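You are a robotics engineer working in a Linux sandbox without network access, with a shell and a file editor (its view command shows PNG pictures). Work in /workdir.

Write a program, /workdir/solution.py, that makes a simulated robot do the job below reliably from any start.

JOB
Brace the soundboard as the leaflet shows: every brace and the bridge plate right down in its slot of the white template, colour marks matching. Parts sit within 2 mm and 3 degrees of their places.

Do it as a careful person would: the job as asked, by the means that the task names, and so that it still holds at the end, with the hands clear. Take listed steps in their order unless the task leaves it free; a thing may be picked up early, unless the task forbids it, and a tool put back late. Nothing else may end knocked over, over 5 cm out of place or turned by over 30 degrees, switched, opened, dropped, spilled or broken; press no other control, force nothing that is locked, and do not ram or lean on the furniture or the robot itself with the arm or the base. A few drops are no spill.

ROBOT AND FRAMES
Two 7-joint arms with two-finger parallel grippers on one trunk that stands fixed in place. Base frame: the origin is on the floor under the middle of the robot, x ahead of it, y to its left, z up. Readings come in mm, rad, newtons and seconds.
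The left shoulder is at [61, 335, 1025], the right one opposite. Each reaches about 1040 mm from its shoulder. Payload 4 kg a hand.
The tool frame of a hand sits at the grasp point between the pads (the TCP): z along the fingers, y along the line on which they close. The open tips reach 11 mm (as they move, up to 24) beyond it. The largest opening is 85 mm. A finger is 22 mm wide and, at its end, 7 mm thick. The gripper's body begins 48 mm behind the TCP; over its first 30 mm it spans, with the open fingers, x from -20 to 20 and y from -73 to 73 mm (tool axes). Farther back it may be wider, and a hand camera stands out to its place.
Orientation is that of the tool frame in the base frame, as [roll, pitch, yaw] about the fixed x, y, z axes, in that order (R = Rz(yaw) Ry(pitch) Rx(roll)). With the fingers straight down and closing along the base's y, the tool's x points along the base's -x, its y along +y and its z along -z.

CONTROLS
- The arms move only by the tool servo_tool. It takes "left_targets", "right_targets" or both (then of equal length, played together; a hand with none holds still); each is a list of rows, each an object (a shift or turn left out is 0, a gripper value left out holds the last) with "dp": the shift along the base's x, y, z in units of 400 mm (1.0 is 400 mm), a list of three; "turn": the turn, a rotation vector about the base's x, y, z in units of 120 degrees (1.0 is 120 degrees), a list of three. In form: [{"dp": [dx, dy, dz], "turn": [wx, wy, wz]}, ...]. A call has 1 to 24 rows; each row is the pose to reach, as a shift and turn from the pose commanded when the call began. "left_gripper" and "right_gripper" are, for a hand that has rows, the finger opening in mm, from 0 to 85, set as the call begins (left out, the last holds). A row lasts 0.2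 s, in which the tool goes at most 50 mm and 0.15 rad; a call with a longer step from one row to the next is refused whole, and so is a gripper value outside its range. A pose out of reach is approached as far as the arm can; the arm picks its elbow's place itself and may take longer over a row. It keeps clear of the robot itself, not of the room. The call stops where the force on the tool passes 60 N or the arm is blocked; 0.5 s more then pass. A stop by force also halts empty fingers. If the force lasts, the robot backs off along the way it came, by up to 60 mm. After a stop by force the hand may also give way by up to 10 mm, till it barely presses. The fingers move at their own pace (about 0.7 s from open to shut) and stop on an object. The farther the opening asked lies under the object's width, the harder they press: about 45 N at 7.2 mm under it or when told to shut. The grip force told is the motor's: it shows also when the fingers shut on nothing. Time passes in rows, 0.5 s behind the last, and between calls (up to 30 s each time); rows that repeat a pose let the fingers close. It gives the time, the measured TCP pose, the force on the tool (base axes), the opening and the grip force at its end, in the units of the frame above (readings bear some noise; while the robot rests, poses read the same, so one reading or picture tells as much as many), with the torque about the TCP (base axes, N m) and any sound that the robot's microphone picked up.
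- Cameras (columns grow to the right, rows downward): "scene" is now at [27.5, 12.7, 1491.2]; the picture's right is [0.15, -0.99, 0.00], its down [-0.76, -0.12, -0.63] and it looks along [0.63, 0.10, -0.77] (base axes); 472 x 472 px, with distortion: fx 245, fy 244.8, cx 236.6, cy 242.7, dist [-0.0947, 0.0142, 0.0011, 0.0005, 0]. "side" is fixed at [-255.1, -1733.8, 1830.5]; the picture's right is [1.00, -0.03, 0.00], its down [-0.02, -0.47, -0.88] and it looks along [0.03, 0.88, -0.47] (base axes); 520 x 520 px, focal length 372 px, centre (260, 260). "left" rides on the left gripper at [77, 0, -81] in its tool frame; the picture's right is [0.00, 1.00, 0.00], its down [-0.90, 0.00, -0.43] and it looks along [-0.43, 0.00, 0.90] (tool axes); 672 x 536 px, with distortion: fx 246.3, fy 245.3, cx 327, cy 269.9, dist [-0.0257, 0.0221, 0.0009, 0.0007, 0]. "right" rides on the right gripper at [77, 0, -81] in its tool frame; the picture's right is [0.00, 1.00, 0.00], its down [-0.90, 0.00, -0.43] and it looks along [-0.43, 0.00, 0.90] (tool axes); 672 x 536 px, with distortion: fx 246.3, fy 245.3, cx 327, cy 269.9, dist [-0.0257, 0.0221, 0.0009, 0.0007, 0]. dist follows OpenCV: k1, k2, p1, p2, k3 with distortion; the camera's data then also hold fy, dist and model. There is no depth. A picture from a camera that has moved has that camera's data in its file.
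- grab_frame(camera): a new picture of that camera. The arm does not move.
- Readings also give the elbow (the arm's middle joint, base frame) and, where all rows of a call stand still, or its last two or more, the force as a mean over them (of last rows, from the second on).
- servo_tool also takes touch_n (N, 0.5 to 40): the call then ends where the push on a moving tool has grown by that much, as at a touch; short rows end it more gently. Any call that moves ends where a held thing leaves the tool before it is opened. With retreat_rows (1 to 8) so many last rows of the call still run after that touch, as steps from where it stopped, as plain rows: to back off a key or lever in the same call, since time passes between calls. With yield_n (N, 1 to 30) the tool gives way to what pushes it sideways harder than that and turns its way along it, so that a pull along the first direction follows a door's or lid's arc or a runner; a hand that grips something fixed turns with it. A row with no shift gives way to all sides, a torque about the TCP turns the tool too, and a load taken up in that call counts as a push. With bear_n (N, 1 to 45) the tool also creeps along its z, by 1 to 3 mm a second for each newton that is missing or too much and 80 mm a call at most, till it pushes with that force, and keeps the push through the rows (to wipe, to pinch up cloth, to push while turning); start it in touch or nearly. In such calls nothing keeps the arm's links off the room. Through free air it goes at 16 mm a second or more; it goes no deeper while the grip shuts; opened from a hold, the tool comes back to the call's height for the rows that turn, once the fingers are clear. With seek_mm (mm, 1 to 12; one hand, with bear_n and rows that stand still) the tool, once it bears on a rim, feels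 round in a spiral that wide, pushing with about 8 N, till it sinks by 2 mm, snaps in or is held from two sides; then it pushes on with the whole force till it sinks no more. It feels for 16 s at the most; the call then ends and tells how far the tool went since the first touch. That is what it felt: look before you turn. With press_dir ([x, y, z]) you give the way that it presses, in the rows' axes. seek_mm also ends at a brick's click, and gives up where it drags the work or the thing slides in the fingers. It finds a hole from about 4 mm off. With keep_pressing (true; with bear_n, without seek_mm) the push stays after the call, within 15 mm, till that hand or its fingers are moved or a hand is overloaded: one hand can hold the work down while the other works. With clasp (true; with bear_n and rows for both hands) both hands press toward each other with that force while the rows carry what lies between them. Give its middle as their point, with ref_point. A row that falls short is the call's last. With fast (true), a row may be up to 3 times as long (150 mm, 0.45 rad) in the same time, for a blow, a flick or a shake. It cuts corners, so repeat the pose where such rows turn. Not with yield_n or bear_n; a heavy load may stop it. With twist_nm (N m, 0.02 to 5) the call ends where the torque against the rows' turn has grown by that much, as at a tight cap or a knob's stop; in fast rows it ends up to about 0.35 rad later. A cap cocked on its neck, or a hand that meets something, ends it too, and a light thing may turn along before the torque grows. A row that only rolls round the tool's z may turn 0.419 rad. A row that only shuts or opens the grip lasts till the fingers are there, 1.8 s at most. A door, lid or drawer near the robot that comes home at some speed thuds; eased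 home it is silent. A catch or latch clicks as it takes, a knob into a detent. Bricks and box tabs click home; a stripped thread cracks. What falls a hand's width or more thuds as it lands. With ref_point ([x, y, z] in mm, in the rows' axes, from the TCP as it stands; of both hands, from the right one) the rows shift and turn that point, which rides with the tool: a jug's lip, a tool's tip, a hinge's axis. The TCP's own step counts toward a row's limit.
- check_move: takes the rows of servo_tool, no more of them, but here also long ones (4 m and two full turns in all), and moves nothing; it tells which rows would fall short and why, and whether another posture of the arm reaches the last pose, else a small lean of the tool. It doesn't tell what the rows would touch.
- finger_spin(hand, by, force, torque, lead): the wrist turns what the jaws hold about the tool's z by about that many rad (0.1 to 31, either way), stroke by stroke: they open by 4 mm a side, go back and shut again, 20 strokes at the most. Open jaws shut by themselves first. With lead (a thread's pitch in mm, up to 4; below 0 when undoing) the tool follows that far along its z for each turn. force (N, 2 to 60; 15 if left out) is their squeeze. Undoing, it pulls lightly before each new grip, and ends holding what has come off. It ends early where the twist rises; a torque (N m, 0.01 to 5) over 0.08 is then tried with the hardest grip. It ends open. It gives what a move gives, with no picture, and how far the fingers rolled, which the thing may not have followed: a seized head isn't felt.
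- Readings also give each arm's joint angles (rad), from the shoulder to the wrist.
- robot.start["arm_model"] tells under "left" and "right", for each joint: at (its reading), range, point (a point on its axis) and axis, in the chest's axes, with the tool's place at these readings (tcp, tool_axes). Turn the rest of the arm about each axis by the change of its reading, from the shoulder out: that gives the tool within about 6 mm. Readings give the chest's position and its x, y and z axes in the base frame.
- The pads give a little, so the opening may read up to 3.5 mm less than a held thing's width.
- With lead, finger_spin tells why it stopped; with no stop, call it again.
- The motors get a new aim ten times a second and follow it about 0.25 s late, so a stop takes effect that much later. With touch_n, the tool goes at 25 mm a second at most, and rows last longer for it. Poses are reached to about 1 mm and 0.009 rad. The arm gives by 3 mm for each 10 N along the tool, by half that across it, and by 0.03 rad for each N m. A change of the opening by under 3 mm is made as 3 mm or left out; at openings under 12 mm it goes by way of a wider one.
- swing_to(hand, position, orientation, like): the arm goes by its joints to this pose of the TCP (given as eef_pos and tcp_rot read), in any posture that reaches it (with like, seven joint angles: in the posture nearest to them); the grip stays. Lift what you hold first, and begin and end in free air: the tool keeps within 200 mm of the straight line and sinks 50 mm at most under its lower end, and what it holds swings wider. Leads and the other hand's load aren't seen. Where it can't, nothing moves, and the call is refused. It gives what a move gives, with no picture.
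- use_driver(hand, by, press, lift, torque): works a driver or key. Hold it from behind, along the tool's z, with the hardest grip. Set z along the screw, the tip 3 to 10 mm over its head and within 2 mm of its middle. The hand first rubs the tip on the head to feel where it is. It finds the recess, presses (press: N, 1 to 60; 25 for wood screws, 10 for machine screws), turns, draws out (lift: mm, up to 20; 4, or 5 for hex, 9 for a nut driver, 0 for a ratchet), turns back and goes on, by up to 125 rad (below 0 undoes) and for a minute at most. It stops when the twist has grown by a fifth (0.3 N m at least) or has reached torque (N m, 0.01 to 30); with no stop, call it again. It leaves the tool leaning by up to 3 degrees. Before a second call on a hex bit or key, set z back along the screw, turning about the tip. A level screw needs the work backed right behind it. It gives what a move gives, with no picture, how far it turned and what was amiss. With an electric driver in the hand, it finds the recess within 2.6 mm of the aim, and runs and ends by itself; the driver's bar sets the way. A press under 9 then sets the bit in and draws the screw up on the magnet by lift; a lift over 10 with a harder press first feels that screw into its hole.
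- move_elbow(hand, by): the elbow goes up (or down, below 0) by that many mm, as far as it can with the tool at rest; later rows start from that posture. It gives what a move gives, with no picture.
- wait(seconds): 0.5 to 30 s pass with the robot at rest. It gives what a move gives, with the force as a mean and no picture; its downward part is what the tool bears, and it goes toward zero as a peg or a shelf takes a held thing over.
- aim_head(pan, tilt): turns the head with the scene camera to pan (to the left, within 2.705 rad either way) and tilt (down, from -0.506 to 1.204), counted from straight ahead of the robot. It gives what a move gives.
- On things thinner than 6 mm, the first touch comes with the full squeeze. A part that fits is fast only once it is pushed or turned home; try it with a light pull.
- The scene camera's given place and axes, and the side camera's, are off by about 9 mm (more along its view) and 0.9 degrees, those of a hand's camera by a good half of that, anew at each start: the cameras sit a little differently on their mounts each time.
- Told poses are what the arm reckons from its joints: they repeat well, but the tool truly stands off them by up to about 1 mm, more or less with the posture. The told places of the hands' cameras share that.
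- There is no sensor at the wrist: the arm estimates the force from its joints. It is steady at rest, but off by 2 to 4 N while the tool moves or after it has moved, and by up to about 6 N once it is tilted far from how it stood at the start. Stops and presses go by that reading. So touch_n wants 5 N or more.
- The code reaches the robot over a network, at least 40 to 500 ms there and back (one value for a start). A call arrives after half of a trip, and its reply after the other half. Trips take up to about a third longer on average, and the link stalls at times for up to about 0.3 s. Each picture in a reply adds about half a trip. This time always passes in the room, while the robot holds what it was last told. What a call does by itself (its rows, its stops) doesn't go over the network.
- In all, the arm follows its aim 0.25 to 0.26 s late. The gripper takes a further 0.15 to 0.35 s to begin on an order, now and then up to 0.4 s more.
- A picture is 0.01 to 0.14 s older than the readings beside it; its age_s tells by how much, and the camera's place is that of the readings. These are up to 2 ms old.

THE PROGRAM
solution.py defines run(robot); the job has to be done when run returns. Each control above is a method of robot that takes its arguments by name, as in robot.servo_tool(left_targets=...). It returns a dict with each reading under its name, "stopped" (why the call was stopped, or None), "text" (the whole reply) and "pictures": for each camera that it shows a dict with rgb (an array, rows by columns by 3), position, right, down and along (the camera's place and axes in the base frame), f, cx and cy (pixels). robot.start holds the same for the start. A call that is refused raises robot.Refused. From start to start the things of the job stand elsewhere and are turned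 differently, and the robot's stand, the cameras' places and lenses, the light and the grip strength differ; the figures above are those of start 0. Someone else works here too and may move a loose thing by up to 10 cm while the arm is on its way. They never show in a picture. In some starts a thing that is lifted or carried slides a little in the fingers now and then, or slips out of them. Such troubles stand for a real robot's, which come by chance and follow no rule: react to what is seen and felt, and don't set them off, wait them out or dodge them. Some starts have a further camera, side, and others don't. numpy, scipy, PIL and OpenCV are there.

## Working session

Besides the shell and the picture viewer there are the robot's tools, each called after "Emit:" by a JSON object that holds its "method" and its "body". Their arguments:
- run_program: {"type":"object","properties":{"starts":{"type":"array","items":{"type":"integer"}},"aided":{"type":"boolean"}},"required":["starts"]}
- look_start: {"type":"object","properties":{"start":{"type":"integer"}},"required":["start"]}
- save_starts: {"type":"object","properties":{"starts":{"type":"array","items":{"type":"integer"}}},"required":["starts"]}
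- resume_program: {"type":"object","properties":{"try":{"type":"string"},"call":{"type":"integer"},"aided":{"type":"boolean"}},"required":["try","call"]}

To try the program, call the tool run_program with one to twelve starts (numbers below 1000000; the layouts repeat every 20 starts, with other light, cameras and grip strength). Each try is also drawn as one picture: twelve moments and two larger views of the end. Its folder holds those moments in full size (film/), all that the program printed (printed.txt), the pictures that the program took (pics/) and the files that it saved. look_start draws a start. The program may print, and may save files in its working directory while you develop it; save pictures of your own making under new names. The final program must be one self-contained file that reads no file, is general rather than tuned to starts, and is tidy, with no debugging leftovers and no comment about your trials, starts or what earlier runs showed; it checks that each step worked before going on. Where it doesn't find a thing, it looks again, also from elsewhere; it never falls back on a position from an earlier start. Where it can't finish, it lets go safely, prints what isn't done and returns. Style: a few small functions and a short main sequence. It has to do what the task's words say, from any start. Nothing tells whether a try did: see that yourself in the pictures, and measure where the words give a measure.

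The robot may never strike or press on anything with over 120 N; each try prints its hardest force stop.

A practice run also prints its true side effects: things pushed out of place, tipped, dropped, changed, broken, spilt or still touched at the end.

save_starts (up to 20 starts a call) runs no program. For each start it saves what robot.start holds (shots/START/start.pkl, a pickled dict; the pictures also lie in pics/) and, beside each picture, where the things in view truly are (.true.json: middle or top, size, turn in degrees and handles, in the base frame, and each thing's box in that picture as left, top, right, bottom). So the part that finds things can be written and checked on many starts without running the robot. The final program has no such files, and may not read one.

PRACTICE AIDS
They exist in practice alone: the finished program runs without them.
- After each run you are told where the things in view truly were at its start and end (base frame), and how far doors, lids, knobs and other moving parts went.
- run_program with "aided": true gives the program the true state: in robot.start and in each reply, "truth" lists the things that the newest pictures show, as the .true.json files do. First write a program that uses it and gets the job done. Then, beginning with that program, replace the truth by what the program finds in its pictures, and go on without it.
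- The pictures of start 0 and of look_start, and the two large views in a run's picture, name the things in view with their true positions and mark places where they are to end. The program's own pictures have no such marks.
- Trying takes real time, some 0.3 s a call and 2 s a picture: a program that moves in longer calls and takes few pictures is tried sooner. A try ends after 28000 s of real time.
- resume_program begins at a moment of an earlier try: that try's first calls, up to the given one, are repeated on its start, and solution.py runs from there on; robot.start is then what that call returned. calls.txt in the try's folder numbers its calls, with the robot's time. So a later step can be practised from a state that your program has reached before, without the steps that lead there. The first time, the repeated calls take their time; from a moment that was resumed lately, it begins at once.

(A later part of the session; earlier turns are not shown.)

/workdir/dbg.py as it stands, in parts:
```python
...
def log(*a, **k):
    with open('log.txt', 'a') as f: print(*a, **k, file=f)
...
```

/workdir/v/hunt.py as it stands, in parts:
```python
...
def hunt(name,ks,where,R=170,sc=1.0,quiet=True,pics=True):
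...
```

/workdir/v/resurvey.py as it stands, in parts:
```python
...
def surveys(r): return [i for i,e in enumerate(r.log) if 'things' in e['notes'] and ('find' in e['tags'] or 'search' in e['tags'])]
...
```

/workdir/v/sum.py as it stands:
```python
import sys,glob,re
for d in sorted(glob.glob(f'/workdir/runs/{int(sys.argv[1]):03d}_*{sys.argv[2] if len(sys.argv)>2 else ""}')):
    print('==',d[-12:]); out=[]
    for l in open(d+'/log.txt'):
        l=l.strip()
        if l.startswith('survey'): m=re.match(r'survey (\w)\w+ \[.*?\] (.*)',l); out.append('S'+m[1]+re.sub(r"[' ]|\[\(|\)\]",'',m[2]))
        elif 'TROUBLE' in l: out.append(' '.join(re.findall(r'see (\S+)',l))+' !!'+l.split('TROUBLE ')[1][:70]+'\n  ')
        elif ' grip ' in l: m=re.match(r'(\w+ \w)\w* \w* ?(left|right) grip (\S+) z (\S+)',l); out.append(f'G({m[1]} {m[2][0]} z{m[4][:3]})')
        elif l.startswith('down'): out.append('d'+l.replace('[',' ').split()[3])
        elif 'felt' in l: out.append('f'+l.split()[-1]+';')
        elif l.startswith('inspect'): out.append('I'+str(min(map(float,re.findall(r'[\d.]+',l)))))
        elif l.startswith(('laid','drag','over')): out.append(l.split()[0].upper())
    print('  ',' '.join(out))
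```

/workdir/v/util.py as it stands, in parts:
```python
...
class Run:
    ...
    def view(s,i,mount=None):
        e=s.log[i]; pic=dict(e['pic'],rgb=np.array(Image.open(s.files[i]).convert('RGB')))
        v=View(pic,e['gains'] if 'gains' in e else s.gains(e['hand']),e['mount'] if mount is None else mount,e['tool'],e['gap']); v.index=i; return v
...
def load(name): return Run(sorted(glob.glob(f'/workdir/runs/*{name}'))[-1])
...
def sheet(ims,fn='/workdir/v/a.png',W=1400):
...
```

```bash
cd /workdir; cat src/60*; cat dbg.py; cat sab.py
```

```text
# ---------------------------------------------------------------- planning a grip

Grip = namedtuple("Grip", "cost hand tool opening")

# Ways to take a part: how far along it, and how turned to it.
BY_THE_MIDDLE = [(0, 0), (0, np.pi)]
BY_THE_ENDS = [(0, np.pi / 2), (0, -np.pi / 2)]


def tips_on(part, along=0.0, turn=0.0, pitch=0.0):
    """The hand's pose in the part's frame; the camera is on the part's -x side unless turned."""
    tips = at(-np.clip(40 * pitch, -8, 8), 0, part.bite + 11 * abs(np.sin(pitch)), pitch=pitch)
    return at(along, yaw=turn) @ tips @ at(z=FINGER_TIP) @ DOWN


def fingertip(tool):
    """How high the lower corner of the fingertips is."""
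    return moved(tool, [(-11, 0, FINGER_TIP), (11, 0, FINGER_TIP)])[:, 2].min()


def span(part, tool):
    """How wide the part is between the fingers."""
    return abs(tool[0, 1]) * part.length + abs(tool[1, 1]) * part.width


def headroom(bench, thing, tool, opening):
    """By how much the fingers, opened that far around the thing, clear whatever else is under them."""
    outside = (0, 0), (3.5, 0), (7, 0), (11, 10), (16, 22)
    points = moved(tool, [(x, side * (opening / 2 + y), FINGER_TIP - back)
                          for x, side, (y, back) in product((-11, -5.5, 0, 5.5, 11), (1, -1), outside)])
    return (points[:, 2] - bench.ground(points, thing)).min()


def approaches(bench, hands, thing, ways=BY_THE_MIDDLE):
    """The poses in which a hand reaches the part in one of these ways; upright and clear of the leaflet is best."""
    for hand, (along, turn), pitch in product(hands, ways, np.radians(np.arange(-40, 46, 5))):
        tool = tips_on(thing.part, along, turn, pitch)
        if hand.reaches(thing.pose @ tool):
            ahead = moved(thing.pose @ tool, CAMERA)[0] - bench.board[0, 3]
            cost = 400 * abs(pitch) + 3 * max(ahead - 130, 0) + abs(along) + 0.5 * hand.stretch(thing.pose @ tool)[0]
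            yield Grip(cost, hand, tool, 0)


def grips(bench, hands, thing, ways=BY_THE_MIDDLE):
    """The approaches that leave room for the open fingers, lifted as far as that takes."""
    part, pose = thing
    for (cost, hand, tool, _), slack in product(approaches(bench, hands, thing, ways), (12, 6)):
        width, by_the_ends = span(part, tool), abs(tool[0, 1])
        lift = max(0.6 - headroom(bench, thing, pose @ tool, width + slack), 0)
        if part.bite + lift < np.interp(abs(moved(tool, (0, width / 2, FINGER_TIP))[0]), *part.roof.T) - 1.5:
            cost += 30 * lift + 60 * (slack < 12) + 120 * by_the_ends
            yield Grip(cost, hand, raised(tool, lift - TIP_RETREAT * by_the_ends), width + slack)


def insertions(bench, hands, thing):
    """The ways to take a part that stands properly straight to an empty slot: cost, grip, slot number and seat."""
    part = thing.part
    if part is PLATE or part is part.kind and bench.on_table(thing.pose):
        for grip, (index, seat) in product(grips(bench, hands, thing), bench.seats(part)):
            camera, other = moved(grip.tool, CAMERA), hands[grip.hand is hands[0]]
            if grip.hand.reaches(bench.board @ seat @ grip.tool) and (part.mark is None or camera[0] < 0):
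                outside = np.linalg.norm(moved(seat, camera)[:2])
                yield grip.cost + 0.3 * outside - 0.4 * other.stretch(bench.board @ seat @ DOWN)[0], grip, index, seat


def cheapest(options):
    return min(options, key=lambda option: option[0], default=None)


def roomier(bench, part, pose):
    """The nearest pose to which the part can slide and where the fingers have room for it."""
    foot = list(product(np.linspace(-0.5, 0.5, 15) * part.length, np.linspace(-0.5, 0.5, 3) * part.width, [0]))
    for x, y in sorted(product(range(-48, 49, 4), repeat=2), key=lambda shift: np.hypot(shift[0], 2 * shift[1])):
        goal = bench.settled(part, at(*pose[:3, 3], heading(pose)) @ at(x, y))
        way = [moved(pose, foot) + (goal - pose)[:3, 3] * (share, share, 0) for share in (0.5, 0.75, 1)]
        way = np.vstack(way + [moved(goal, foot)])
        if np.hypot(x, y) > 6 and (bench.ground(way) < way[:, 2] + 3).all():
            room = min(headroom(bench, None, goal @ tips_on(part, along), part.width + 14) for along in (-13, 13))
            if room > (part.bite - 1 if part is PLATE else -2):
                return goal
    raise Trouble(f"there is no room to grip the {part.name}")


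def free_spot(bench, hands, hand, shape, held):
    """The nearest place on the table where the hand can set down what it holds, and from where that can go in."""
    middle = bench.board[:2, 3]
    spots = [at(*middle + (x, y), bench.table, yaw)
             for x, y, yaw in product((-172, -140, -70, 0, 70), range(-400, 401, 20), np.arange(4) * np.pi / 2)]
    spots.sort(key=lambda spot: np.linalg.norm((spot - hand.aim)[:3, 3]) + 40 * abs(hand.twist(spot @ held)))
    for margin, spot in product((25, 11), spots):
        steps = np.linspace(-1, 1, 41) * (shape.length / 2 + margin), np.linspace(-margin, margin, 11), [0]
        around = moved(spot, list(product(*steps)))
        if (np.abs(around[:, :2] - middle) < TABLE_ROOM).all() and bench.ground(around).max() < bench.table + 1:
            if hand.reaches(spot @ held) and any(insertions(bench, hands, Thing(shape.kind, spot))):
                return spot
    raise Trouble(f"there is no free place for the {shape.name}")


def rubbing(along, across, turn, height):
    """Small shifts and turns that cover this range, to feel for a slot with."""
    return [at(along * np.sin(0.66 * row), across * np.sin(1.65 * row), height, turn * np.sin(0.99 * row))
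            for row in range(20)]


def check_grip(hand, part, held):
    if not hand.holds(span(part, held)):
        raise Trouble(f"the {part.name} is not between the fingers")


def offset(part, pose, goal):
    """How far the part's foot is, at the most, from standing right over the goal."""
    return np.abs(moved(inverse(goal) @ pose, part.footprint) - part.footprint)[:, :2].max()


# ---------------------------------------------------------------- the job

class Job:
    """Both hands at the bench; `hand` is the one at work."""

    def __init__(self, robot):
        self.hands = Hand(robot, "right"), Hand(robot, "left")
        self.hand, self.bench, self.chance = self.hands[0], None, np.random.default_rng()

    def other(self):
        return self.hands[self.hand is self.hands[0]]

    def use(self, hand):
        self.hand = hand
        self.other().park()
        if hand.awkward():
            hand.park()

    def travel(self, goal, height, gap=None, radius=100):
        """Move over the work, keeping what the hand sweeps through clear of the leaflet behind the board."""
        board = self.bench.board
        self.hand.travel(goal, board[2, 3] + height, gap, board[0, 3] + 175 - max(radius, 100))

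    def persist(self, step, tries):
        """Repeat `step(attempt)` until it returns something; after each trouble the hand lets go."""
        for attempt in range(tries):
            try:
                result = step(attempt)
                if result is not None:
                    return result
            except Trouble as trouble:
                print(f"Trouble: {trouble}.")
                self.hand.let_go()
        raise Stuck("no try was left")

    def set_up(self, hand, afresh):
        """Calibrate this hand on the board; returns the board's pose."""
        self.use(hand)
        return calibrate(hand, find_board(hand) if afresh or self.bench is None else self.bench.board)

    def get_ready(self):
        for hand in self.hands:
            board = self.persist(lambda attempt: self.set_up(hand, attempt > 0), 4)
            self.bench = self.bench or Bench(board)
            with suppress(Trouble):
                self.take_stock(hand.side, 270)

    def take_stock(self, side, height):
        """Note the parts that stand on this side of the board."""
        kinds = [part for part in dict(JOB) if self.bench.empty(part)]
        self.bench.learn(self.survey(kinds, self.bench.board[:3, 3] + (30, 350 * side + 15, 0), height, False))

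    def views(self, middle, height):
        """Three pictures of the table around this point, taken by the nearer hand."""
        self.use(min(self.hands, key=lambda hand: np.linalg.norm(middle - hand.shoulder) - 100 * (hand is self.hand)))
        hand, views = self.hand, []
        for ahead, aside in ((50, 20), (-50, 20), (0, -60)):
            self.travel(hand.vantage(middle + (ahead, aside * hand.side, 0), height, np.pi / 2 * hand.side), 120, gap=0)
            views.append(hand.look())
        return views

    def survey(self, kinds, middle, height, fallen=True):
        """Look around this point for parts of these kinds that are not known so far."""
        bench = self.bench
        middle = np.array([min(middle[0], bench.board[0, 3] + 110), middle[1], bench.table])
        things = spot(self.views(middle, height), middle, bench, kinds, fallen)
        trays = [Thing(TRAY, raised(pose, -TRAY_HEIGHT)) for part, pose in things if bench.on_tray(part, pose)]
        bench.trays = trays or bench.trays
        return things

    def search(self, part):
        """Look for the missing parts of this kind, first where the hand was last; a closer look confirms each."""
        bench, hand = self.bench, self.hand
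        areas = [(hand.tool[:3, 3], 210), (bench.board[:3, 3], 260)]
        areas += [(bench.board[:3, 3] + (x, y * side, 0), height) for x, y, height in ((30, 350, 270), (-90, 230, 220))
                  for side in (hand.side, -hand.side)]
        for middle, height in areas:
            if (missing := len(bench.empty(part)) - len(bench.known(part))) > 0:
                for _, pose in self.survey([part], middle + self.chance.uniform(-25, 25, 3), height)[:missing]:
                    closer = self.survey([part], pose[:3, 3], 140 + 0.4 * part.length)
                    bench.learn([thing for thing in closer if close(thing.pose, pose, 30, 4)][:1])

    def find(self, part):
        """The loose parts of this kind; missing ones are searched for."""
        bench = self.bench
        for _ in range(3):
            self.search(part)
            if bench.known(part):
                return bench.known(part)
            bench.loose = []
            for side in (self.hand.side, -self.hand.side):
                self.take_stock(side, self.chance.uniform(210, 290))
        raise Stuck(f"the {part.name} was not found")

    def locate(self, thing, grip):
        """Look at the part from ever closer; returns its pose, with the open fingers right over it."""
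        (part, pose), hand, views = thing, self.hand, []
        spread = np.multiply(self.bench.freedom(part, pose), (1, 1, 1, 0.02, 1, 1))
        self.travel(hand.vantage(pose[:3, 3], 130, heading(pose @ grip.tool)), 90, grip.opening)
        for scale, reaches in ((1, (8, 6, 4, 3, 2, 2)), (0.5, (6, 4, 3, 2, 2))):
            views.append(hand.look())
            pose, share, _ = fit(part, pose, views, spread * scale, reaches)
            if share < self.bench.clearness(*thing):
                raise Trouble(f"the {part.name} is no longer where it was seen")
            hand.go(raised(pose @ grip.tool, part.height + 12))
        if part is PLATE:
            hand.set_gap(0)
            if not hand.feel_down(25):
                raise Trouble(f"the {part.name} was not felt")
            felt = (hand.tool - pose @ grip.tool)[2, 3] + fingertip(grip.tool) - part.height
            hand.go(raised(pose @ grip.tool, part.height + 12))
            hand.set_gap(grip.opening)
            pose = fit(part, raised(pose, felt), views, spread * (0.5, 0.5, 0.02, 0.5, 0.5, 0.5)).pose
        return pose

    def take_up(self, thing, grip):
        """Begin to work on this part: from here on it is not known where it is. Returns the hand."""
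        self.bench.forget(thing)
        if grip is None:
            raise Trouble(f"the {thing.part.name} is out of reach")
        self.use(grip.hand)
        return grip.hand

    def pick(self, thing, grip):
        """Take the part; returns the hand's pose in the part's frame."""
        part, hand = thing.part, self.take_up(thing, grip)
        pose = self.locate(thing, grip)
        hand.go(pose @ grip.tool, step=6)
        if part is PLATE and fingertip(grip.tool) > -1.5:
            hand.feel_down(4)
        hand.grip(span(part, grip.tool))
        view = hand.look()
        check_grip(hand, part, grip.tool)
        return inverse(fit(part, pose, [view], (0.3, 2, 0.1, 0.01, 0.002, 0.02)).pose) @ hand.tool

    def hover(self, part, held, seat):
        """Bring the held part close over its slot; returns `held` as it is now, for the part may have slid."""
        hand, bench = self.hand, self.bench
        for _ in range(3):
            goal = bench.board @ seat
            self.travel(raised(goal @ held, SLOT_DEPTH + 20), held[2, 3] + 20, radius=part.length / 2)
            view = hand.look()
            if close(goal, self.sight_board(view) @ seat, 5, 0.03):
                break
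        check_grip(hand, part, held)
        expected = hand.tool @ inverse(held)
        pose, share, _ = fit(part, expected, [view], (1, 0.03, 2, 0.001, 0.004, 0.0005), (8, 6, 4, 3, 2, 2))
        if share > part.clear and (pose - expected)[2, 3] < -1.5:
            held = inverse(pose) @ hand.tool
        height = max(6.5 if part is BLUE else 3, 1.5 - fingertip(held))
        hand.go(raised(bench.board @ seat @ held, SLOT_DEPTH + height), step=6)
        self.sight_board(hand.look())
        return held

    def sight_board(self, view):
        """Take the board's pose from this picture."""
        board = see_board(view, self.bench.board)
        if board is None:
            raise Trouble("the board is not to be seen")
        self.bench.board = board
        return board

    def lower_plate(self, held, goal):
        """Steer the plate right over its slot, as low as the fingertips allow; it drops in when they open."""
        hand, height = self.hand, SLOT_DEPTH + 1 - min(fingertip(held), 0)
        aim = raised(goal @ held, height)
        for _ in range(12):
            hand.play([goal @ at(1, 1, 2, 0.02) @ inverse(goal) @ aim] * 2 + [aim])
            hand.rest()
            error = inverse(goal) @ hand.tool @ inverse(held)
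            if offset(PLATE, error, np.eye(4)) < 0.35:
                break
            aim = goal @ at(-0.6 * error[0, 3], -0.6 * error[1, 3], 0, -0.6 * heading(error)) @ inverse(goal) @ aim

    def lower_brace(self, part, held, goal):
        """Set the brace down, and feel about with it until it sinks into the slot."""
        hand = self.hand
        hand.slide(raised(goal @ held, -3), 1.5, touch_n=12)
        for along, across in ((1.8, 1.2), (2.6, 1.5), (3.4, 1.8)):
            hand.rest()
            height = (inverse(goal) @ hand.tool @ inverse(held))[2, 3]
            if height < 3.0:
                break
            hand.play([goal @ rub @ held for rub in rubbing(along, across, 2 * across / part.length, height - 5)])

    def press_home(self, part, held, seat):
        """Press on the released part with the shut fingers, rub it in if need be, and feel that it is right down."""
        hand = self.hand
        hand.go(raised(self.bench.board @ seat @ held, part.height - fingertip(held) + 15), step=10)
        goal = self.sight_board(hand.look()) @ seat
        top = raised(held, part.height - fingertip(held))
        hand.play([raised(goal @ top, 12)] * 4, 0)
        for along, across in ((2, 1.2), (3.5, 2.5), (0, 0)):
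            hand.go(raised(goal @ top, 7), step=4)
            touched = hand.feel_down(14)
            hand.rest()
            height = (hand.tool - goal @ top)[2, 3]
            if not touched or height < 0.9 or height > 5 or not along:
                break
            hand.play([goal @ rub @ top for rub in rubbing(along, across * (part is PLATE), 0, height - 2.5)])
        hand.go(raised(goal @ top, 15), step=10)
        if not touched or not -2.5 < height < 0.9:
            raise Trouble(f"the {part.name} is not right down in its slot")

    def insert(self, thing, grip, seat):
        part = thing.part
        held = self.hover(part, self.pick(thing, grip), seat)
        if part is PLATE:
            self.lower_plate(held, self.bench.board @ seat)
        else:
            self.lower_brace(part, held, self.bench.board @ seat)
        self.hand.set_gap(part.width + 7)
        self.press_home(part, held, seat)

    def hand_over(self, shape, held):
        """Pass a brace that was taken on its side to the other hand, which gets it the right way up."""
        part, giver, taker = shape.kind, self.hand, self.other()
        held = inverse(shape.frame) @ held
        side, along = np.sign(held[1, 3]), held[0, 3]
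        pose = at(*self.bench.board[:3, 3] + (-20, 0, 60), np.pi * (side != giver.side), roll=side * np.pi / 4)
        taken = tips_on(part, along - 26 * np.sign(along), np.pi * (side == giver.side))
        self.travel(at(*(pose @ held)[:3, 3], heading(pose @ held)) @ DOWN, 85, radius=part.length / 2)
        giver.go(pose @ held, step=25)
        taker.travel(pose @ raised(taken, 120), 900, part.width + 14)
        taker.slide(pose @ raised(taken, 30), 20)
        if not taker.slide(pose @ taken, 8):
            taker.grip(part.width)
        taker.rest()
        keeper, leaver = (taker, giver) if taker.holds(part.width) else (giver, taker)
        leaver.set_gap(30)
        leaver.slide(leaver.aim @ at(z=-100), 15)
        self.use(keeper)
        check_grip(taker, part, taken)
        return taken

    def lay_out(self, thing):
        """Move a part that is not fit to go straight to its slot to a free spot, standing it up if the grip allows."""
        bench, shape = self.bench, thing.part
        ways = [(x, turn) for x in np.arange(-7.5, 8) * 13 for turn in (0, np.pi) if abs(x) < shape.roof[0, 0] + 4]
        grip = cheapest(grips(bench, self.hands, thing, ways + BY_THE_ENDS * (shape.kind is SHORT)))
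        if grip is None:
            bench.forget(thing)
            self.drag(thing, roomier(bench, *thing))
            return
        held = self.pick(thing, grip)
        self.hand.go(raised(self.hand.aim, 25))
        if shape is not shape.kind and abs(held[1, 1]) > 0.5 and fingertip(held) < 3.5:
            shape, held = shape.kind, self.hand_over(shape, held)
        spot = free_spot(bench, self.hands, self.hand, shape, held)
        self.travel(raised(spot @ held, 10), held[2, 3] + 30, radius=shape.length / 2)
        self.hand.feel_down(20)
        self.hand.set_gap(span(shape, held) + 12)
        self.hand.go(raised(self.hand.aim, 30))
        bench.loose.append(Thing(shape, spot))

    def drag(self, thing, goal):
        """Slide the part toward `goal` under the shut fingertips; returns how the hand stood to it."""
        (part, pose), grip = thing, cheapest(approaches(self.bench, self.hands, thing))
        hand, turn = self.take_up(thing, grip), wrapped(heading(goal) - heading(pose))
        self.travel(raised(pose @ grip.tool, part.height - part.bite + 12), 70, gap=0)
        hand.feel_down(20)
        hand.slide(at(*goal[:2, 3], -2, turn) @ at(*-pose[:2, 3]) @ hand.aim, 2)
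        hand.go(raised(hand.aim, 20))
        return grip.tool

    def work_on(self, part, patient):
        """Take the next step toward filling a slot for this kind of part; returns the slot's number once it is filled.

        While `patient`, a part that lies almost in its slot is rubbed in instead of being taken out again.
        """
        bench, plans, almost = self.bench, [], 5 if part is PLATE else 2
        for thing in self.find(part):
            for index, seat in bench.seats(part):
                if patient and thing.part is part and offset(part, thing.pose, bench.board @ seat) < almost:
                    self.press_home(part, self.drag(thing, bench.board @ seat), seat)
                    return index
            plan = cheapest(insertions(bench, self.hands, thing))
            if plan is None:
                return self.lay_out(thing)
            plans.append((plan[0] - 100 * (plan[1].hand is self.hand), thing, *plan[1:]))
        _, thing, grip, index, seat = cheapest(plans)
        self.insert(thing, grip, seat)
        return index

    def fit_part(self, part):
        """Put one part of this kind into a slot, setting right whatever goes wrong on the way."""
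        self.bench.filled.append(self.persist(lambda attempt: self.work_on(part, attempt % 3 < 2), 14))

    def inspect(self):
        """Look the board over from high above; returns the numbers of the slots that hold their parts."""
        bench = self.bench
        views = self.views(np.r_[bench.board[:2, 3], bench.table], 260)
        board = self.sight_board(views[0])
        return [index for index in bench.filled if presence(views, board, index) > 0.55]

    def fill_slots(self):
        """Put in what is missing, in the leaflet's order, until a last look shows every slot filled."""
        for _ in range(3):
            for part, _ in JOB:
                if self.bench.empty(part):
                    self.fit_part(part)
            self.bench.filled = self.persist(lambda _: self.inspect(), 3)
            if len(self.bench.filled) == len(JOB):
                return
        raise Stuck("parts do not stay in their slots")


def run(robot):
    job = Job(robot)
    try:
        job.get_ready()
        job.fill_slots()
    except (Trouble, Stuck) as trouble:
        left = [part.name for index, (part, _) in enumerate(JOB) if not job.bench or index not in job.bench.filled]
        print(f"Stopped, as {trouble}. Not in place: {', '.join(left)}.")
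        for hand in (job.hand, job.other()):
            with suppress(Trouble):
                hand.park()


# ---- practice wrapper
import pickle as _pickle, sys as _sys, traceback as _tb
np.set_printoptions(precision=2, suppress=True, linewidth=200)
_LOG = []
def _six(p): return np.r_[p[:3, 3], 1000 * Rotation.from_matrix(p[:3, :3]).as_rotvec()]
_look = Hand.look
def _look2(self):
    self.read(self.robot.wait(seconds=0.5))
    pic = self.robot.grab_frame(camera=self.name)
    truth = pic.get("truth"); pic = pic["pictures"][self.name]
    f = _sys._getframe(1); tags = []
    while f and len(tags) < 4:
        if not f.f_code.co_name.startswith("_"): tags.append(f.f_code.co_name)
        f = f.f_back
    _LOG.append(dict(hand=self.name, pic={k: v for k, v in pic.items() if k != "rgb"}, mount=self.mount, gains=self.gains, tool=self.tool,
                     gap=self.gap, tags=tags, truth=truth, notes={}, call=len(_CALLS)))
    v = View(pic, self.gains, self.mount, self.tool, self.gap); v.index = len(_LOG) - 1
    return v
Hand.look = _look2
def note(**k): _LOG[-1]["notes"].update(k)
def log(*a, **k):
    with open('log.txt', 'a') as f: print(*a, **k, file=f)
def _caller(n=2):
    f = _sys._getframe(n)
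    while f.f_code.co_name.startswith("_"): f = f.f_back
    return f
_fit, _spot, _presence = fit, spot, presence
def _fit2(thing, pose, views, *a):
    out = _fit(thing, pose, views, *a); f = _caller(); name = f.f_code.co_name
    if name in ("locate", "pick", "hover"):
        note(part=thing.name, frame=thing.frame, pose=out.pose, share=out.share); hand = f.f_locals["hand"]
        if name == "locate": log("  see %.2f" % out.share, _six(inverse(pose) @ out.pose), end="")
        if name == "pick": log("\n ", thing.name, hand.name, "grip %.2f z %.1f gap %.1f F %.0f" % (out.share, pose[2, 3], hand.gap, hand.squeeze), _six(inverse(pose) @ out.pose)[[0, 1, 5]])
        if name == "hover": log("  held %.2f" % out.share, _six(inverse(pose) @ out.pose))
    return out
def _spot2(views, middle, bench, kinds, fallen):
    things = _spot(views, middle, bench, kinds, fallen)
    note(things=[(t.part.name, t.part.frame, t.pose) for t in things], middle=middle, board=bench.board, filled=list(bench.filled), trays=[t.pose for t in bench.trays], loose=[(t.part.name, t.part.frame, t.pose) for t in bench.loose], kinds=[k.name for k in kinds])
    log("survey", _LOG[-1]["hand"], middle, [(t.part.name[:7] + "~" * (t.part is not t.part.kind), *t.pose[:3, 3].round().astype(int).tolist()) for t in things] if fallen else len(things))
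    return things
_PRES = []
def _presence2(views, board, index):
    _PRES.append(_presence(views, board, index)); return _PRES[-1]
fit, spot, presence = _fit2, _spot2, _presence2
def _wrap(cls, name, after=None, before=None):
    inner = getattr(cls, name)
    def _call(self, *a, **k):
        if before: before(self, *a, **k)
        out = inner(self, *a, **k)
        if after: after(self, out, *a, **k)
        return out
    setattr(cls, name, _call)
def _rested(hand, out):
    f = _caller(); v = f.f_locals
    if f.f_code.co_name == "lower_brace": log("   down", _six(inverse(v["goal"]) @ hand.tool @ inverse(v["held"])))
    if f.f_code.co_name == "lower_plate": log("   plate", _six(inverse(v["goal"]) @ hand.tool @ inverse(v["held"])))
    if f.f_code.co_name == "press_home": log("  felt %.2f" % (hand.tool - v["goal"] @ v["top"])[2, 3])
_wrap(Hand, "rest", _rested)
_wrap(Hand, "let_go", before=lambda hand: log("TROUBLE", _sys.exc_info()[1]))
_wrap(Job, "sight_board", lambda job, board, view: _LOG[view.index]["notes"].update(board=board))
_wrap(Job, "inspect", lambda job, out: (log("inspect", np.array(_PRES)), _PRES.clear()))
_wrap(Job, "lay_out", lambda job, out, thing: log("  laid out"))
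_wrap(Job, "drag", before=lambda job, thing, goal: log("  drag", _six(inverse(thing.pose) @ goal)))
_wrap(Job, "hand_over", lambda job, out, *a: log("  over"))
_run = run
class _Proxy:
    def __init__(self, robot): self._robot, self.start, self.Refused, self.n = robot, robot.start, robot.Refused, 0
    def __getattr__(self, name):
        def call(**k):
            r = getattr(self._robot, name)(**k); self.n += 1
            f = _sys._getframe(1); tags = []
            while f and len(tags) < 6:
                if not f.f_code.co_name.startswith("_"): tags.append(f.f_code.co_name)
                f = f.f_back
            _CALLS.append(dict(n=self.n, name=name, args=k, tags=tags, reply={a: b for a, b in r.items() if a != "pictures"}))
            return r
        return call
_CALLS = []
def run(robot):
    try: _run(_Proxy(robot))
    except Exception: _tb.print_exc(file=_sys.stdout)
    finally: _pickle.dump(_LOG, open("views.pkl", "wb")); _pickle.dump(_CALLS, open("calls.pkl", "wb"))


import random as _random, os as _os
_R = _random.Random(_os.urandom(8))
_SAB = dict(p=0.33, left=5, lying=0.4)
_hover = Job.hover
def _hover2(self, part, held, seat):
    if _SAB["left"] > 0 and _R.random() < _SAB["p"]:
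        _SAB["left"] -= 1
        hand, width = self.hand, self.hand.gap
        goal = raised(self.bench.board @ seat @ held, SLOT_DEPTH + 20)
        share = _R.uniform(0.0, 1.0)
        turn = wrapped(heading(goal) - heading(hand.aim))
        mid = at(*(hand.aim[:2, 3] + share * (goal - hand.aim)[:2, 3]), goal[2, 3], turn * share) @ at(*-hand.aim[:3, 3]) @ hand.aim
        front = self.bench.board[0, 3] + 175 - max(part.length / 2, 100)
        mid[0, 3] = min(mid[0, 3], front)
        self.travel(mid, held[2, 3] + 20, radius=part.length / 2)
        if _R.random() < _SAB["lying"] and width < 20:
            hand.slide(raised(hand.aim, 10) @ at(roll=_R.choice((-.7, .7))), 45)
            hand.set_gap(width + 14); hand.slide(raised(mid, 25), 45)
        else:
            d = unit((goal - mid)[:3, 3] * (1, 1, 0)) * _R.uniform(10, 35)
            back = at(*-3 * d) @ mid; back[0, 3] = min(back[0, 3], front)
            hand.go(back)
            hand.play([at(*k * d) @ back for k in range(1, 6)], width + 8)
        hand.set_gap(max(width - 4, 0))
        raise Trouble("SABOTAGE")
    return _hover(self, part, held, seat)
Job.hover = _hover2
```

```bash
cd /workdir; python v/sum.py 31 147 | cut -c1-200 | tail -90; cat v/hunt.py; cat v/resurvey.py; cat v/show.py
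```

```text
== 031_start147
   Sr6 Sl6 G(bridge p r z758) f-0.14; G(red c l z740) d1.16 f-0.56; G(blue c r z741) d1.01 f-0.68; 0.50 !!the thick upper brace is no longer where it was seen
   Srthicku,462,-314,740 Srthicku,462,-314,740 G(thick u r z740) d1.48 f0.13; G(long t l z740) d1.5 f-1.05; G(short t l z741) d1.52 f-0.73; G(short b r z740) d1.47 f-0.15; G(short b r z741)  !!SABOTAG
   Srshortb,556,-207,770 Srshortb,556,-207,770 G(short b r z770) LAID G(short b r z740)  !!SABOTAGE
   Srshortb~,669,-372,751 Sr[] Sr[] Sr[] Sl[] Srshortb~,547,-221,741 Sr[] Sl[] G(short b l z740)  !!SABOTAGE
   Slshortb~,622,291,741 Slshortb~,622,291,741 Sl[] Sl[] Srshortb~,537,-221,755 Sr[] Sl[] Srshortb~,547,-222,741 Sr[] G(short b l z741) OVER LAID Srshortb~,546,-222,741 Sr[] Sr[] Srshortb~,546,-220,74
from resurvey import *
def hunt(name,ks,where,R=170,sc=1.0,quiet=True,pics=True):
    r=load(name); S=surveys(r); ims=[]
    for k in ks:
        i=S[k]; views,mid,bench,kinds=setup(r,i); print(name,'survey',k,i,mid.round(),[(t.part.name[:5]+'~'*(t.part is not t.part.kind),t.pose[:3,3].round()) for t in spot(views,mid,bench,kinds,True)])
        if not pics: continue
        for part,rough in guesses(views,mid,bench,kinds,True):
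            if np.linalg.norm(rough[:2,3]-where)>30: continue
            whole=np.any([v.shows(v.pixels(moved(rough,part.corners))) for v in views],axis=0).all()
            for g in (rough,rough@at(yaw=np.pi)):
                p,s,e=fit(part,g,views,bench.freedom(part,g),(9,6,4,3,2,2))
                if not quiet or s>.4: print('  ','~' if part is not part.kind else ' ',g[:3,3].round(),'%.0f %.2f'%(np.degrees(heading(g)),g[2,0]),int(whole),int(right_way_round(part,p,views)),'%.2f %.2f'%(s,e),six(inverse(g)@p).round())
        c=np.r_[where,bench.table+36]; m=np.ma.array([likeness(v,c,bench) for v in views]).mean(axis=0).filled(0.3)[int(kinds[0] is PLATE)]
        h=int(R*MAP_SCALE); im=views[2].from_above(c,R,sc)[0][...,::-1]
        ims+=[im,cv2.resize(m[240-h:241+h,240-h:241+h]*255,im.shape[:2],interpolation=0)]
    return ims
if __name__=='__main__':
    sheet(hunt(sys.argv[1],eval(sys.argv[2]),eval(sys.argv[3]),*[eval(a) for a in sys.argv[4:]]))
from show import *
import lib
def setup(r,i):
    n=r.log[i]['notes']; bench=Bench(n['board']); bench.table=n['middle'][2]; bench.filled=n['filled']; bench.trays=[Thing(TRAY,p) for p in n['trays']]
    bench.loose=[Thing(shape(a,b),c) for a,b,c in n['loose']]
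    return [r.view(k) for k in (i-2,i-1,i)],n['middle'],bench,[PARTS[k] for k in n['kinds']]
def surveys(r): return [i for i,e in enumerate(r.log) if 'things' in e['notes'] and ('find' in e['tags'] or 'search' in e['tags'])]
if __name__=='__main__':
    r=load(sys.argv[1]); ims=[]
    for k in sys.argv[2:]:
        i=surveys(r)[int(k)]; views,mid,bench,kinds=setup(r,i); print('survey',k,'view',i,mid)
        for part,rough in guesses(views,mid,bench,kinds,True):
            whole=any(v.shows(v.pixels(moved(rough,part.corners))).all() for v in views)
            for g in (rough,rough@at(yaw=np.pi)):
                if right_way_round(part,g,views):
                    p,s,e=fit(part,g,views,bench.freedom(part,g)); print('  ','~' if part is not part.kind else ' ',g[:3,3].round(),'%.0f %.2f'%(np.degrees(heading(g)),g[2,0]),whole,'%.2f %.2f'%(s,e),six(inverse(g)@p).round())
        c=np.r_[mid[:2],bench.table+36]; m=np.ma.array([likeness(v,c,bench) for v in views]).mean(axis=0).filled(0.3)[int(kinds[0] is PLATE)]
        ims+=[views[0].from_above(c,400,MAP_SCALE)[0][100:-100,100:-100,::-1],m[100:-100,100:-100]*255]
    sheet(ims,W=1130)
from util import *
PARTS={p.name:p for p,_ in JOB}
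def shape(name,frame):
    p=PARTS[name]
    return p if frame is None or frame[2,2]>.5 else p.lying(int(np.sign(frame[2,1])))
def overlay(r,i,s=1,crop=False):
    e=r.log[i]; n=e['notes']; v=r.view(i); im=cv2.resize(bgr(v),None,fx=s,fy=s,interpolation=cv2.INTER_CUBIC)
    if n.get('board') is not None and not crop and 'things' not in n: im=draw(v,TEMPLATE,n['board'],s,False,im)
    for name,frame,pose in n.get('things',[]): im=draw(v,shape(name,frame),pose,s,False,im)
    if 'pose' in n: im=draw(v,shape(n['part'],n.get('frame')),n['pose'],s,crop,im)
    im=np.ascontiguousarray(im); cv2.putText(im,str(i%len(r.log)),(3,14),0,.5,(255,255,255),1); return im
if __name__=='__main__':
    r=load(sys.argv[1]); a=sys.argv[2:]
    if not a: print(' '.join(f"{i}:{e['tags'][0][:4]}{'/'+e['notes']['part'][:7] if 'part' in e['notes'] else ''}" for i,e in enumerate(r.log)))
    else:
        crop=a[0]=='c'; sheet([overlay(r,int(i),2 if crop else 1,crop) for i in a[crop:]])
```

```bash
cd /workdir; ls runs/031_start147 runs/031_start147/film; cat runs/031_start147/printed.txt
```

```text
runs/031_start147:
calls.pkl
calls.txt
film
film.png
log.txt
pics
printed.txt
solution.py
views.pkl

runs/031_start147/film:
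00_0s.png
01_69s.png
02_115s.png
03_187s.png
04_294s.png
05_409s.png
06_623s.png
07_809s.png
08_1000s.png
09_1231s.png
10_1441s.png
11_1717s.png
Trouble: the thick upper brace is no longer where it was seen.
Trouble: SABOTAGE.
Trouble: SABOTAGE.
Trouble: SABOTAGE.
Stopped, as the short brace was not found. Not in place: short brace.
```

```bash
cd /workdir; grep -n "" runs/031_start147/log.txt | sed -n '30,200p' | cut -c1-170 | grep -v "^[0-9]*:   \(down\|plate\)" | head -120
```

```text
30:  long tone bar left grip 1.00 z 740.8 gap 6.7 F 43 [-0.09  0.45 -0.05]
31:  held 0.98 [-0.16  0.02 -0.5  -0.29 -0.44 -0.09]
33:  felt -1.05
34:  see 1.00 [ 0.1   0.09 -0.4   0.    0.19 -0.76]  see 1.00 [-0.04  0.2  -0.29  0.    0.27  0.1 ]
35:  short tone bar left grip 1.00 z 741.2 gap 6.7 F 42 [-0.04 -0.35 -3.94]
36:  held 0.85 [-0.25  0.02  0.32 -0.22 -1.52 -0.17]
38:  felt -0.73
39:  see 1.00 [-0.47 -1.4  -0.12 -0.    0.04  8.68]  see 0.88 [ 0.01  0.02 -0.03 -0.    0.01 -1.48]
40:  short brace right grip 1.00 z 740.8 gap 6.4 F 42 [ 0.26  0.65 -0.95]
41:  held 0.75 [ 0.07 -0.01  0.17  0.06  0.02  0.08]
43:  felt -0.15
44:  see 1.00 [-0.39 -0.38 -0.13 -0.    0.05 -3.78]  see 0.88 [-0.   -0.08 -0.03 -0.    0.01 -0.55]
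45:  short brace right grip 1.00 z 741.1 gap 6.4 F 42 [ 0.11  0.4  -4.37]
46:TROUBLE SABOTAGE
47:survey right [ 590.71 -133.41  741.07] [('short b', 556, -207, 770)]
48:survey right [ 556.16 -207.25  741.07] [('short b', 556, -207, 770)]
49:  see 1.00 [ 0.14  0.16 -1.62 -0.   38.78  2.25]  see 1.00 [-0.16  0.09  1.13 -0.   36.37 -4.85]
50:  short brace right grip 1.00 z 770.0 gap 6.4 F 42 [0.12 0.18 8.7 ]
51:  laid out
52:  see 1.00 [-0.17 -0.35 -0.13 -0.    0.05  3.37]  see 0.88 [-0.02 -0.16 -0.05 -0.    0.02  2.29]
53:  short brace right grip 1.00 z 740.9 gap 6.4 F 42 [ 0.05  0.1  -0.51]
54:TROUBLE SABOTAGE
55:survey right [ 577.02 -196.8   741.07] [('short b~', 669, -372, 751)]
56:survey right [ 662.94 -372.32  741.07] []
57:survey right [554.65 -18.57 741.07] []
58:survey right [ 587.07 -344.83  741.07] []
59:survey left [566.84 355.96 741.07] []
60:survey right [ 446.27 -250.15  741.07] [('short b~', 547, -221, 741)]
61:survey right [ 546.53 -221.11  741.07] []
62:survey left [461.07 236.58 741.07] []
63:  see 1.00 [-0.02  0.05 -0.12  0.    0.03 -0.95]  see 1.00 [ 0.05  0.36 -0.05  0.    0.09  2.48]
64:  short brace left grip 1.00 z 740.9 gap 6.4 F 42 [ 0.05 -0.27 -4.01]
65:TROUBLE SABOTAGE
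66:survey left [609.47 258.49 741.07] [('short b~', 622, 291, 741)]
67:survey left [622.01 291.34 741.07] [('short b~', 622, 291, 741)]
68:survey left [534.65 -40.8  741.07] []
69:survey left [571.35 348.85 741.07] []
70:survey right [ 562.62 -354.54  741.07] [('short b~', 537, -221, 755)]
71:survey right [ 537.22 -220.98  741.07] []
72:survey left [466.94 235.72 741.07] []
73:survey right [ 455.08 -271.82  741.07] [('short b~', 547, -222, 741)]
74:survey right [ 546.98 -221.96  741.07] []
75:  see 1.00 [ 0.22 -0.23 -0.08 -0.    0.03  0.48]  see 1.00 [-0.03  0.35 -0.06  0.    0.1  -2.76]
76:  short brace left grip 1.00 z 741.0 gap 10.9 F 26 [ -0.05   0.12 -11.36]
77:  over
78:  laid out
79:survey right [ 580.46 -244.7   741.07] [('short b~', 546, -222, 741)]
80:survey right [ 546.19 -221.57  741.07] []
81:survey right [557.96 -40.59 741.07] []
82:survey right [ 563.98 -365.2   741.07] [('short b~', 546, -220, 742), ('short b~', 572, -218, 764)]
83:survey right [ 546.18 -219.97  741.07] []
84:survey left [586.23 323.45 741.07] []
85:survey right [ 455.38 -268.74  741.07] []
86:survey left [462.26 218.59 741.07] []
87:  see 1.00 [ 0.25  0.06 -0.15 -0.    0.03  2.83]  see 0.98 [-0.03 -0.04 -0.12  0.    0.08  1.93]
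88:  short brace left grip 1.00 z 740.7 gap 6.4 F 42 [-0.2   0.33 -0.14]
89:  held 1.00 [-0.24  0.    0.22 -0.03 -0.58 -0.04]
91:  felt -0.76
92:survey left [657.34  14.03 741.07] []
93:survey left [565.57 -38.5  741.07] []
94:survey left [559.47 333.5  741.07] []
95:survey right [ 564.18 -373.22  741.07] [('short b~', 574, -217, 759), ('short b~', 537, -222, 759)]
96:survey right [ 573.69 -217.35  741.07] [('short b~', 668, -372, 751)]
97:survey left [460.58 208.03 741.07] []
98:survey right [ 456.02 -224.86  741.07] [('short b~', 547, -222, 741)]
99:survey right [ 546.66 -221.56  741.07] []
100:  see 1.00 [ 1.94 -0.56 -0.04 -0.    0.04  1.24]  see 1.00 [ 0.07  0.22 -0.02  0.    0.06 -2.3 ]
101:  short brace right grip 1.00 z 741.0 gap 6.4 F 42 [ 0.2  -0.32  2.68]
102:  held 0.80 [-0.11 -0.01  0.53  0.05 -0.21  0.07]
104:  felt -1.05
105:survey right [614.17 -19.11 741.07] []
106:survey right [575.73 -41.39 741.07] []
107:survey right [ 575.64 -366.16  741.07] [('short b~', 538, -221, 756)]
108:survey right [ 538.27 -220.92  741.07] []
109:survey left [600.99 325.64 741.07] []
110:survey right [ 460.76 -257.94  741.07] []
111:survey left [466.18 207.95 741.07] []
112:  see 1.00 [-0.15 -0.28 -0.13 -0.   -0.06 -0.73]  see 1.00 [ 0.04  0.06 -0.12 -0.   -0.06  2.74]
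113:  short brace left grip 1.00 z 741.1 gap 6.4 F 42 [ 0.04 -0.4  -1.71]
114:  held 0.96 [-0.45 -0.   -0.77 -0.03 -0.5  -0.03]
116:  felt -0.79
117:survey left [477.67   4.39 741.07] []
118:survey left [528.5    2.25 741.07] []
119:survey left [566.68 346.8  741.07] []
120:survey right [ 572.23 -390.01  741.07] []
121:survey left [474.64 207.37 741.07] []
122:survey right [ 438.3  -266.33  741.07] [('short b', 539, -494, 741)]
123:survey right [ 538.52 -494.28  741.07] []
124:  see 1.00 [ 0.07 -0.29 -0.06  0.   -0.05  8.  ]  see 1.00 [-0.13 -0.12 -0.06  0.   -0.09 -2.18]
125:  short brace right grip 1.00 z 741.2 gap 6.4 F 42 [-0.2   0.23  0.73]
126:  held 0.78 [-0.04  0.    0.25 -0.03 -0.03  0.03]
128:  felt 0.12
129:survey right [ 520.79 -137.33  741.07] []
130:survey right [539.91 -12.86 741.07] []
131:survey right [ 580.05 -361.61  741.07] [('short b~', 537, -221, 756)]
132:survey right [ 537.4  -221.    741.07] []
133:survey left [589.9  326.87 741.07] []
134:survey right [ 481.94 -242.88  741.07] [('short b~', 547, -221, 741)]
135:survey right [ 546.82 -221.35  741.07] []
136:survey left [480.53 235.09 741.07] []
137:survey left [582.93 346.76 741.07] 0
138:survey right [ 582.93 -353.24  741.07] 0
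139:survey right [ 604.06 -330.86  741.07] []
140:survey right [569.9  -23.19 741.07] []
141:survey right [ 573.86 -356.32  741.07] []
142:survey left [582.34 335.34 741.07] []
143:survey right [ 473.09 -253.33  741.07] [('short b~', 546, -221, 741)]
144:survey right [ 546.35 -220.9   741.07] []
145:survey left [483.41 233.64 741.07] []
146:survey left [582.93 346.76 741.07] 0
147:survey right [ 582.93 -353.24  741.07] 0
148:survey right [ 592.84 -336.68  741.07] []
149:survey right [565.36 -42.38 741.07] []
150:survey right [ 571.55 -353.81  741.07] []
151:survey left [583.15 341.96 741.07] []
152:survey right [ 460.02 -247.18  741.07] [('short b~', 547, -221, 741)]
153:survey right [ 546.51 -220.98  741.07] []
154:survey left [453.53 217.92 741.07] []
155:survey left [582.93 346.76 741.07] 0
156:survey right [ 582.93 -353.24  741.07] 0
```

View /workdir/runs/031_start147/film.png

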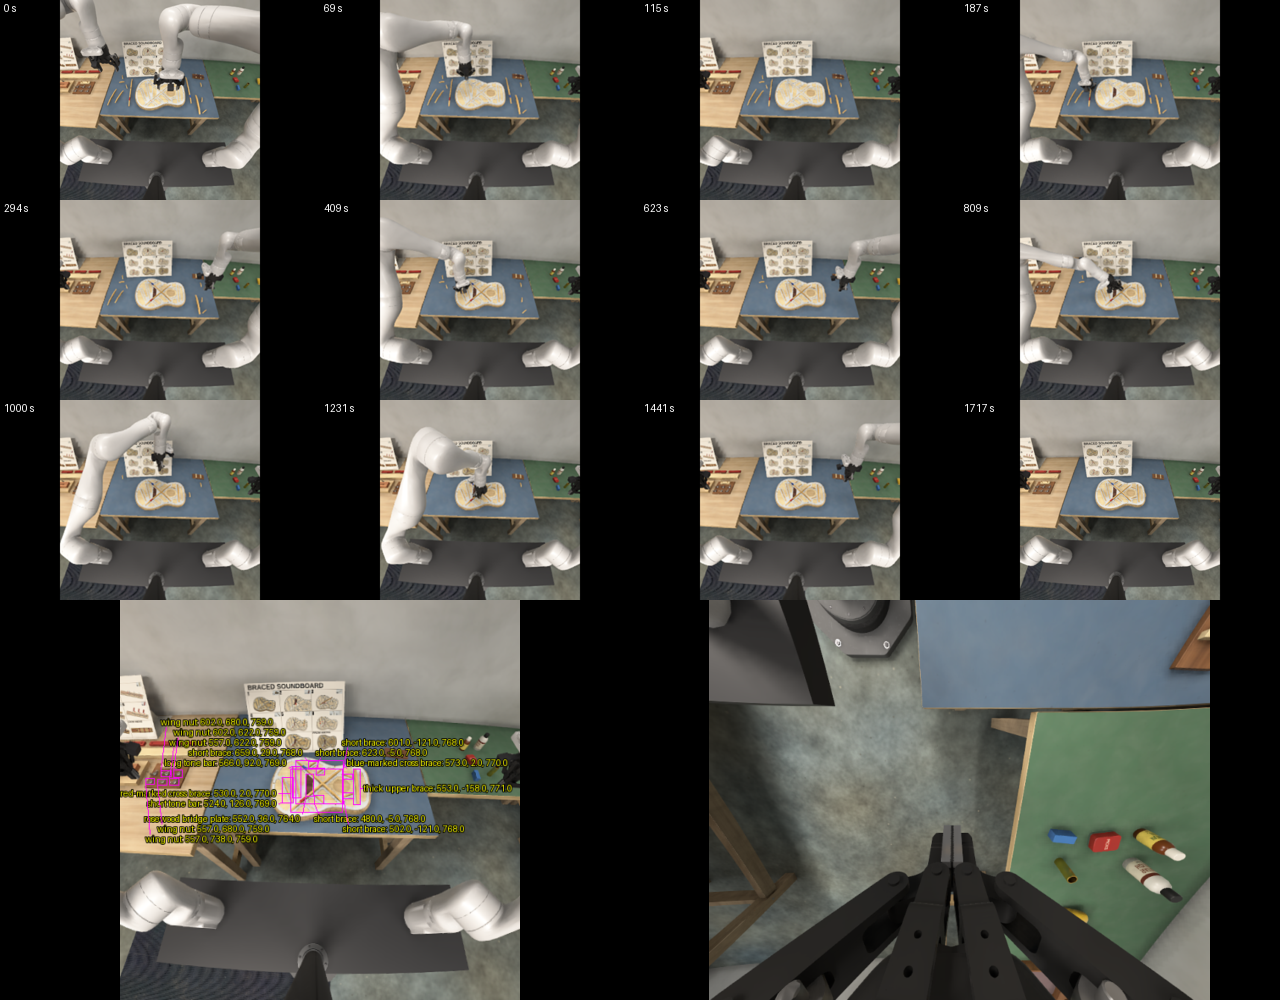

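```bash
cd /workdir/v; python - <<'E'
from hunt import *
r=load('031_start147'); S=surveys(r)
for k,i in enumerate(S[:12]): print(k,i,r.log[i]['notes']['middle'].round(),len(r.log[i]['notes']['things']))
ims=hunt('031_start147',[7,8],(547,-221),70,3,False)
i=S[8]
for j in (i-2,i-1,i): ims.append(bgr(r.view(j))[:, 100:560])
sheet(ims)
E
```

```text
0 38 [ 388. -310.  741.] 1
1 41 [ 462. -314.  741.] 1
2 71 [ 591. -133.  741.] 1
3 74 [ 556. -207.  741.] 1
4 83 [ 577. -197.  741.] 1
5 86 [ 663. -372.  741.] 0
6 89 [555. -19. 741.] 0
7 92 [ 587. -345.  741.] 0
8 95 [567. 356. 741.] 0
9 98 [ 446. -250.  741.] 1
10 101 [ 547. -221.  741.] 0
11 104 [461. 237. 741.] 0
031_start147 survey 7 92 [ 587. -345.  741.] []
     [ 547. -225.  741.] -0 0.00 1 1 0.47 0.38 [ -1.   3.  -0.   0.  -0. -19.]
     [ 547. -225.  741.] 180 0.00 1 1 0.47 0.38 [  1.  -3.  -0.  -0.   0. -19.]
   ~ [ 547. -225.  741.] -0 0.00 1 1 0.58 0.25 [  0.   3.   0.   0.  -0. -28.]
   ~ [ 547. -225.  741.] 180 0.00 1 1 0.38 0.25 [ 1. -4.  0.  0. -0. -7.]
     [ 559. -225.  755.] 11 0.50 1 1 0.28 0.16 [  7.   2.  -4.  -1.   8. -55.]
     [ 559. -225.  755.] -169 -0.50 1 1 0.29 0.16 [ -7.  -3.  -4.   1.  -4. -55.]
   ~ [ 559. -225.  755.] 11 0.50 1 1 0.43 0.30 [ -5.   5.  -5.  -0. 191.  -8.]
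   ~ [ 559. -225.  755.] -169 -0.50 1 1 0.37 0.26 [  16.   -4.   -6.   -4. -222.  -48.]
     [ 537. -222.  766.] 151 0.51 1 1 0.30 0.19 [  6.   1.  -2.   6.  32. 133.]
     [ 537. -222.  766.] -29 -0.51 1 1 0.31 0.19 [ -6.  -1.  -2.  -6. -33. 133.]
   ~ [ 537. -222.  766.] 151 0.51 1 1 0.27 0.19 [  7.   0.  -0.   4.   2. 127.]
   ~ [ 537. -222.  766.] -29 -0.51 1 1 0.31 0.24 [  3.   1.  -7.  -9. -36. 114.]
031_start147 survey 8 95 [567. 356. 741.] []
```

```bash
cd /workdir/v; python - <<'E'
from hunt import *
r=load('031_start147'); S=surveys(r)
ims=hunt('031_start147',[10],(547,-221),70,3,False)
i=S[10]
for j in (i-2,i-1,i): ims.append(bgr(r.view(j))[:420, 130:530])
sheet(ims)
E
```

```text
031_start147 survey 10 101 [ 547. -221.  741.] []
```

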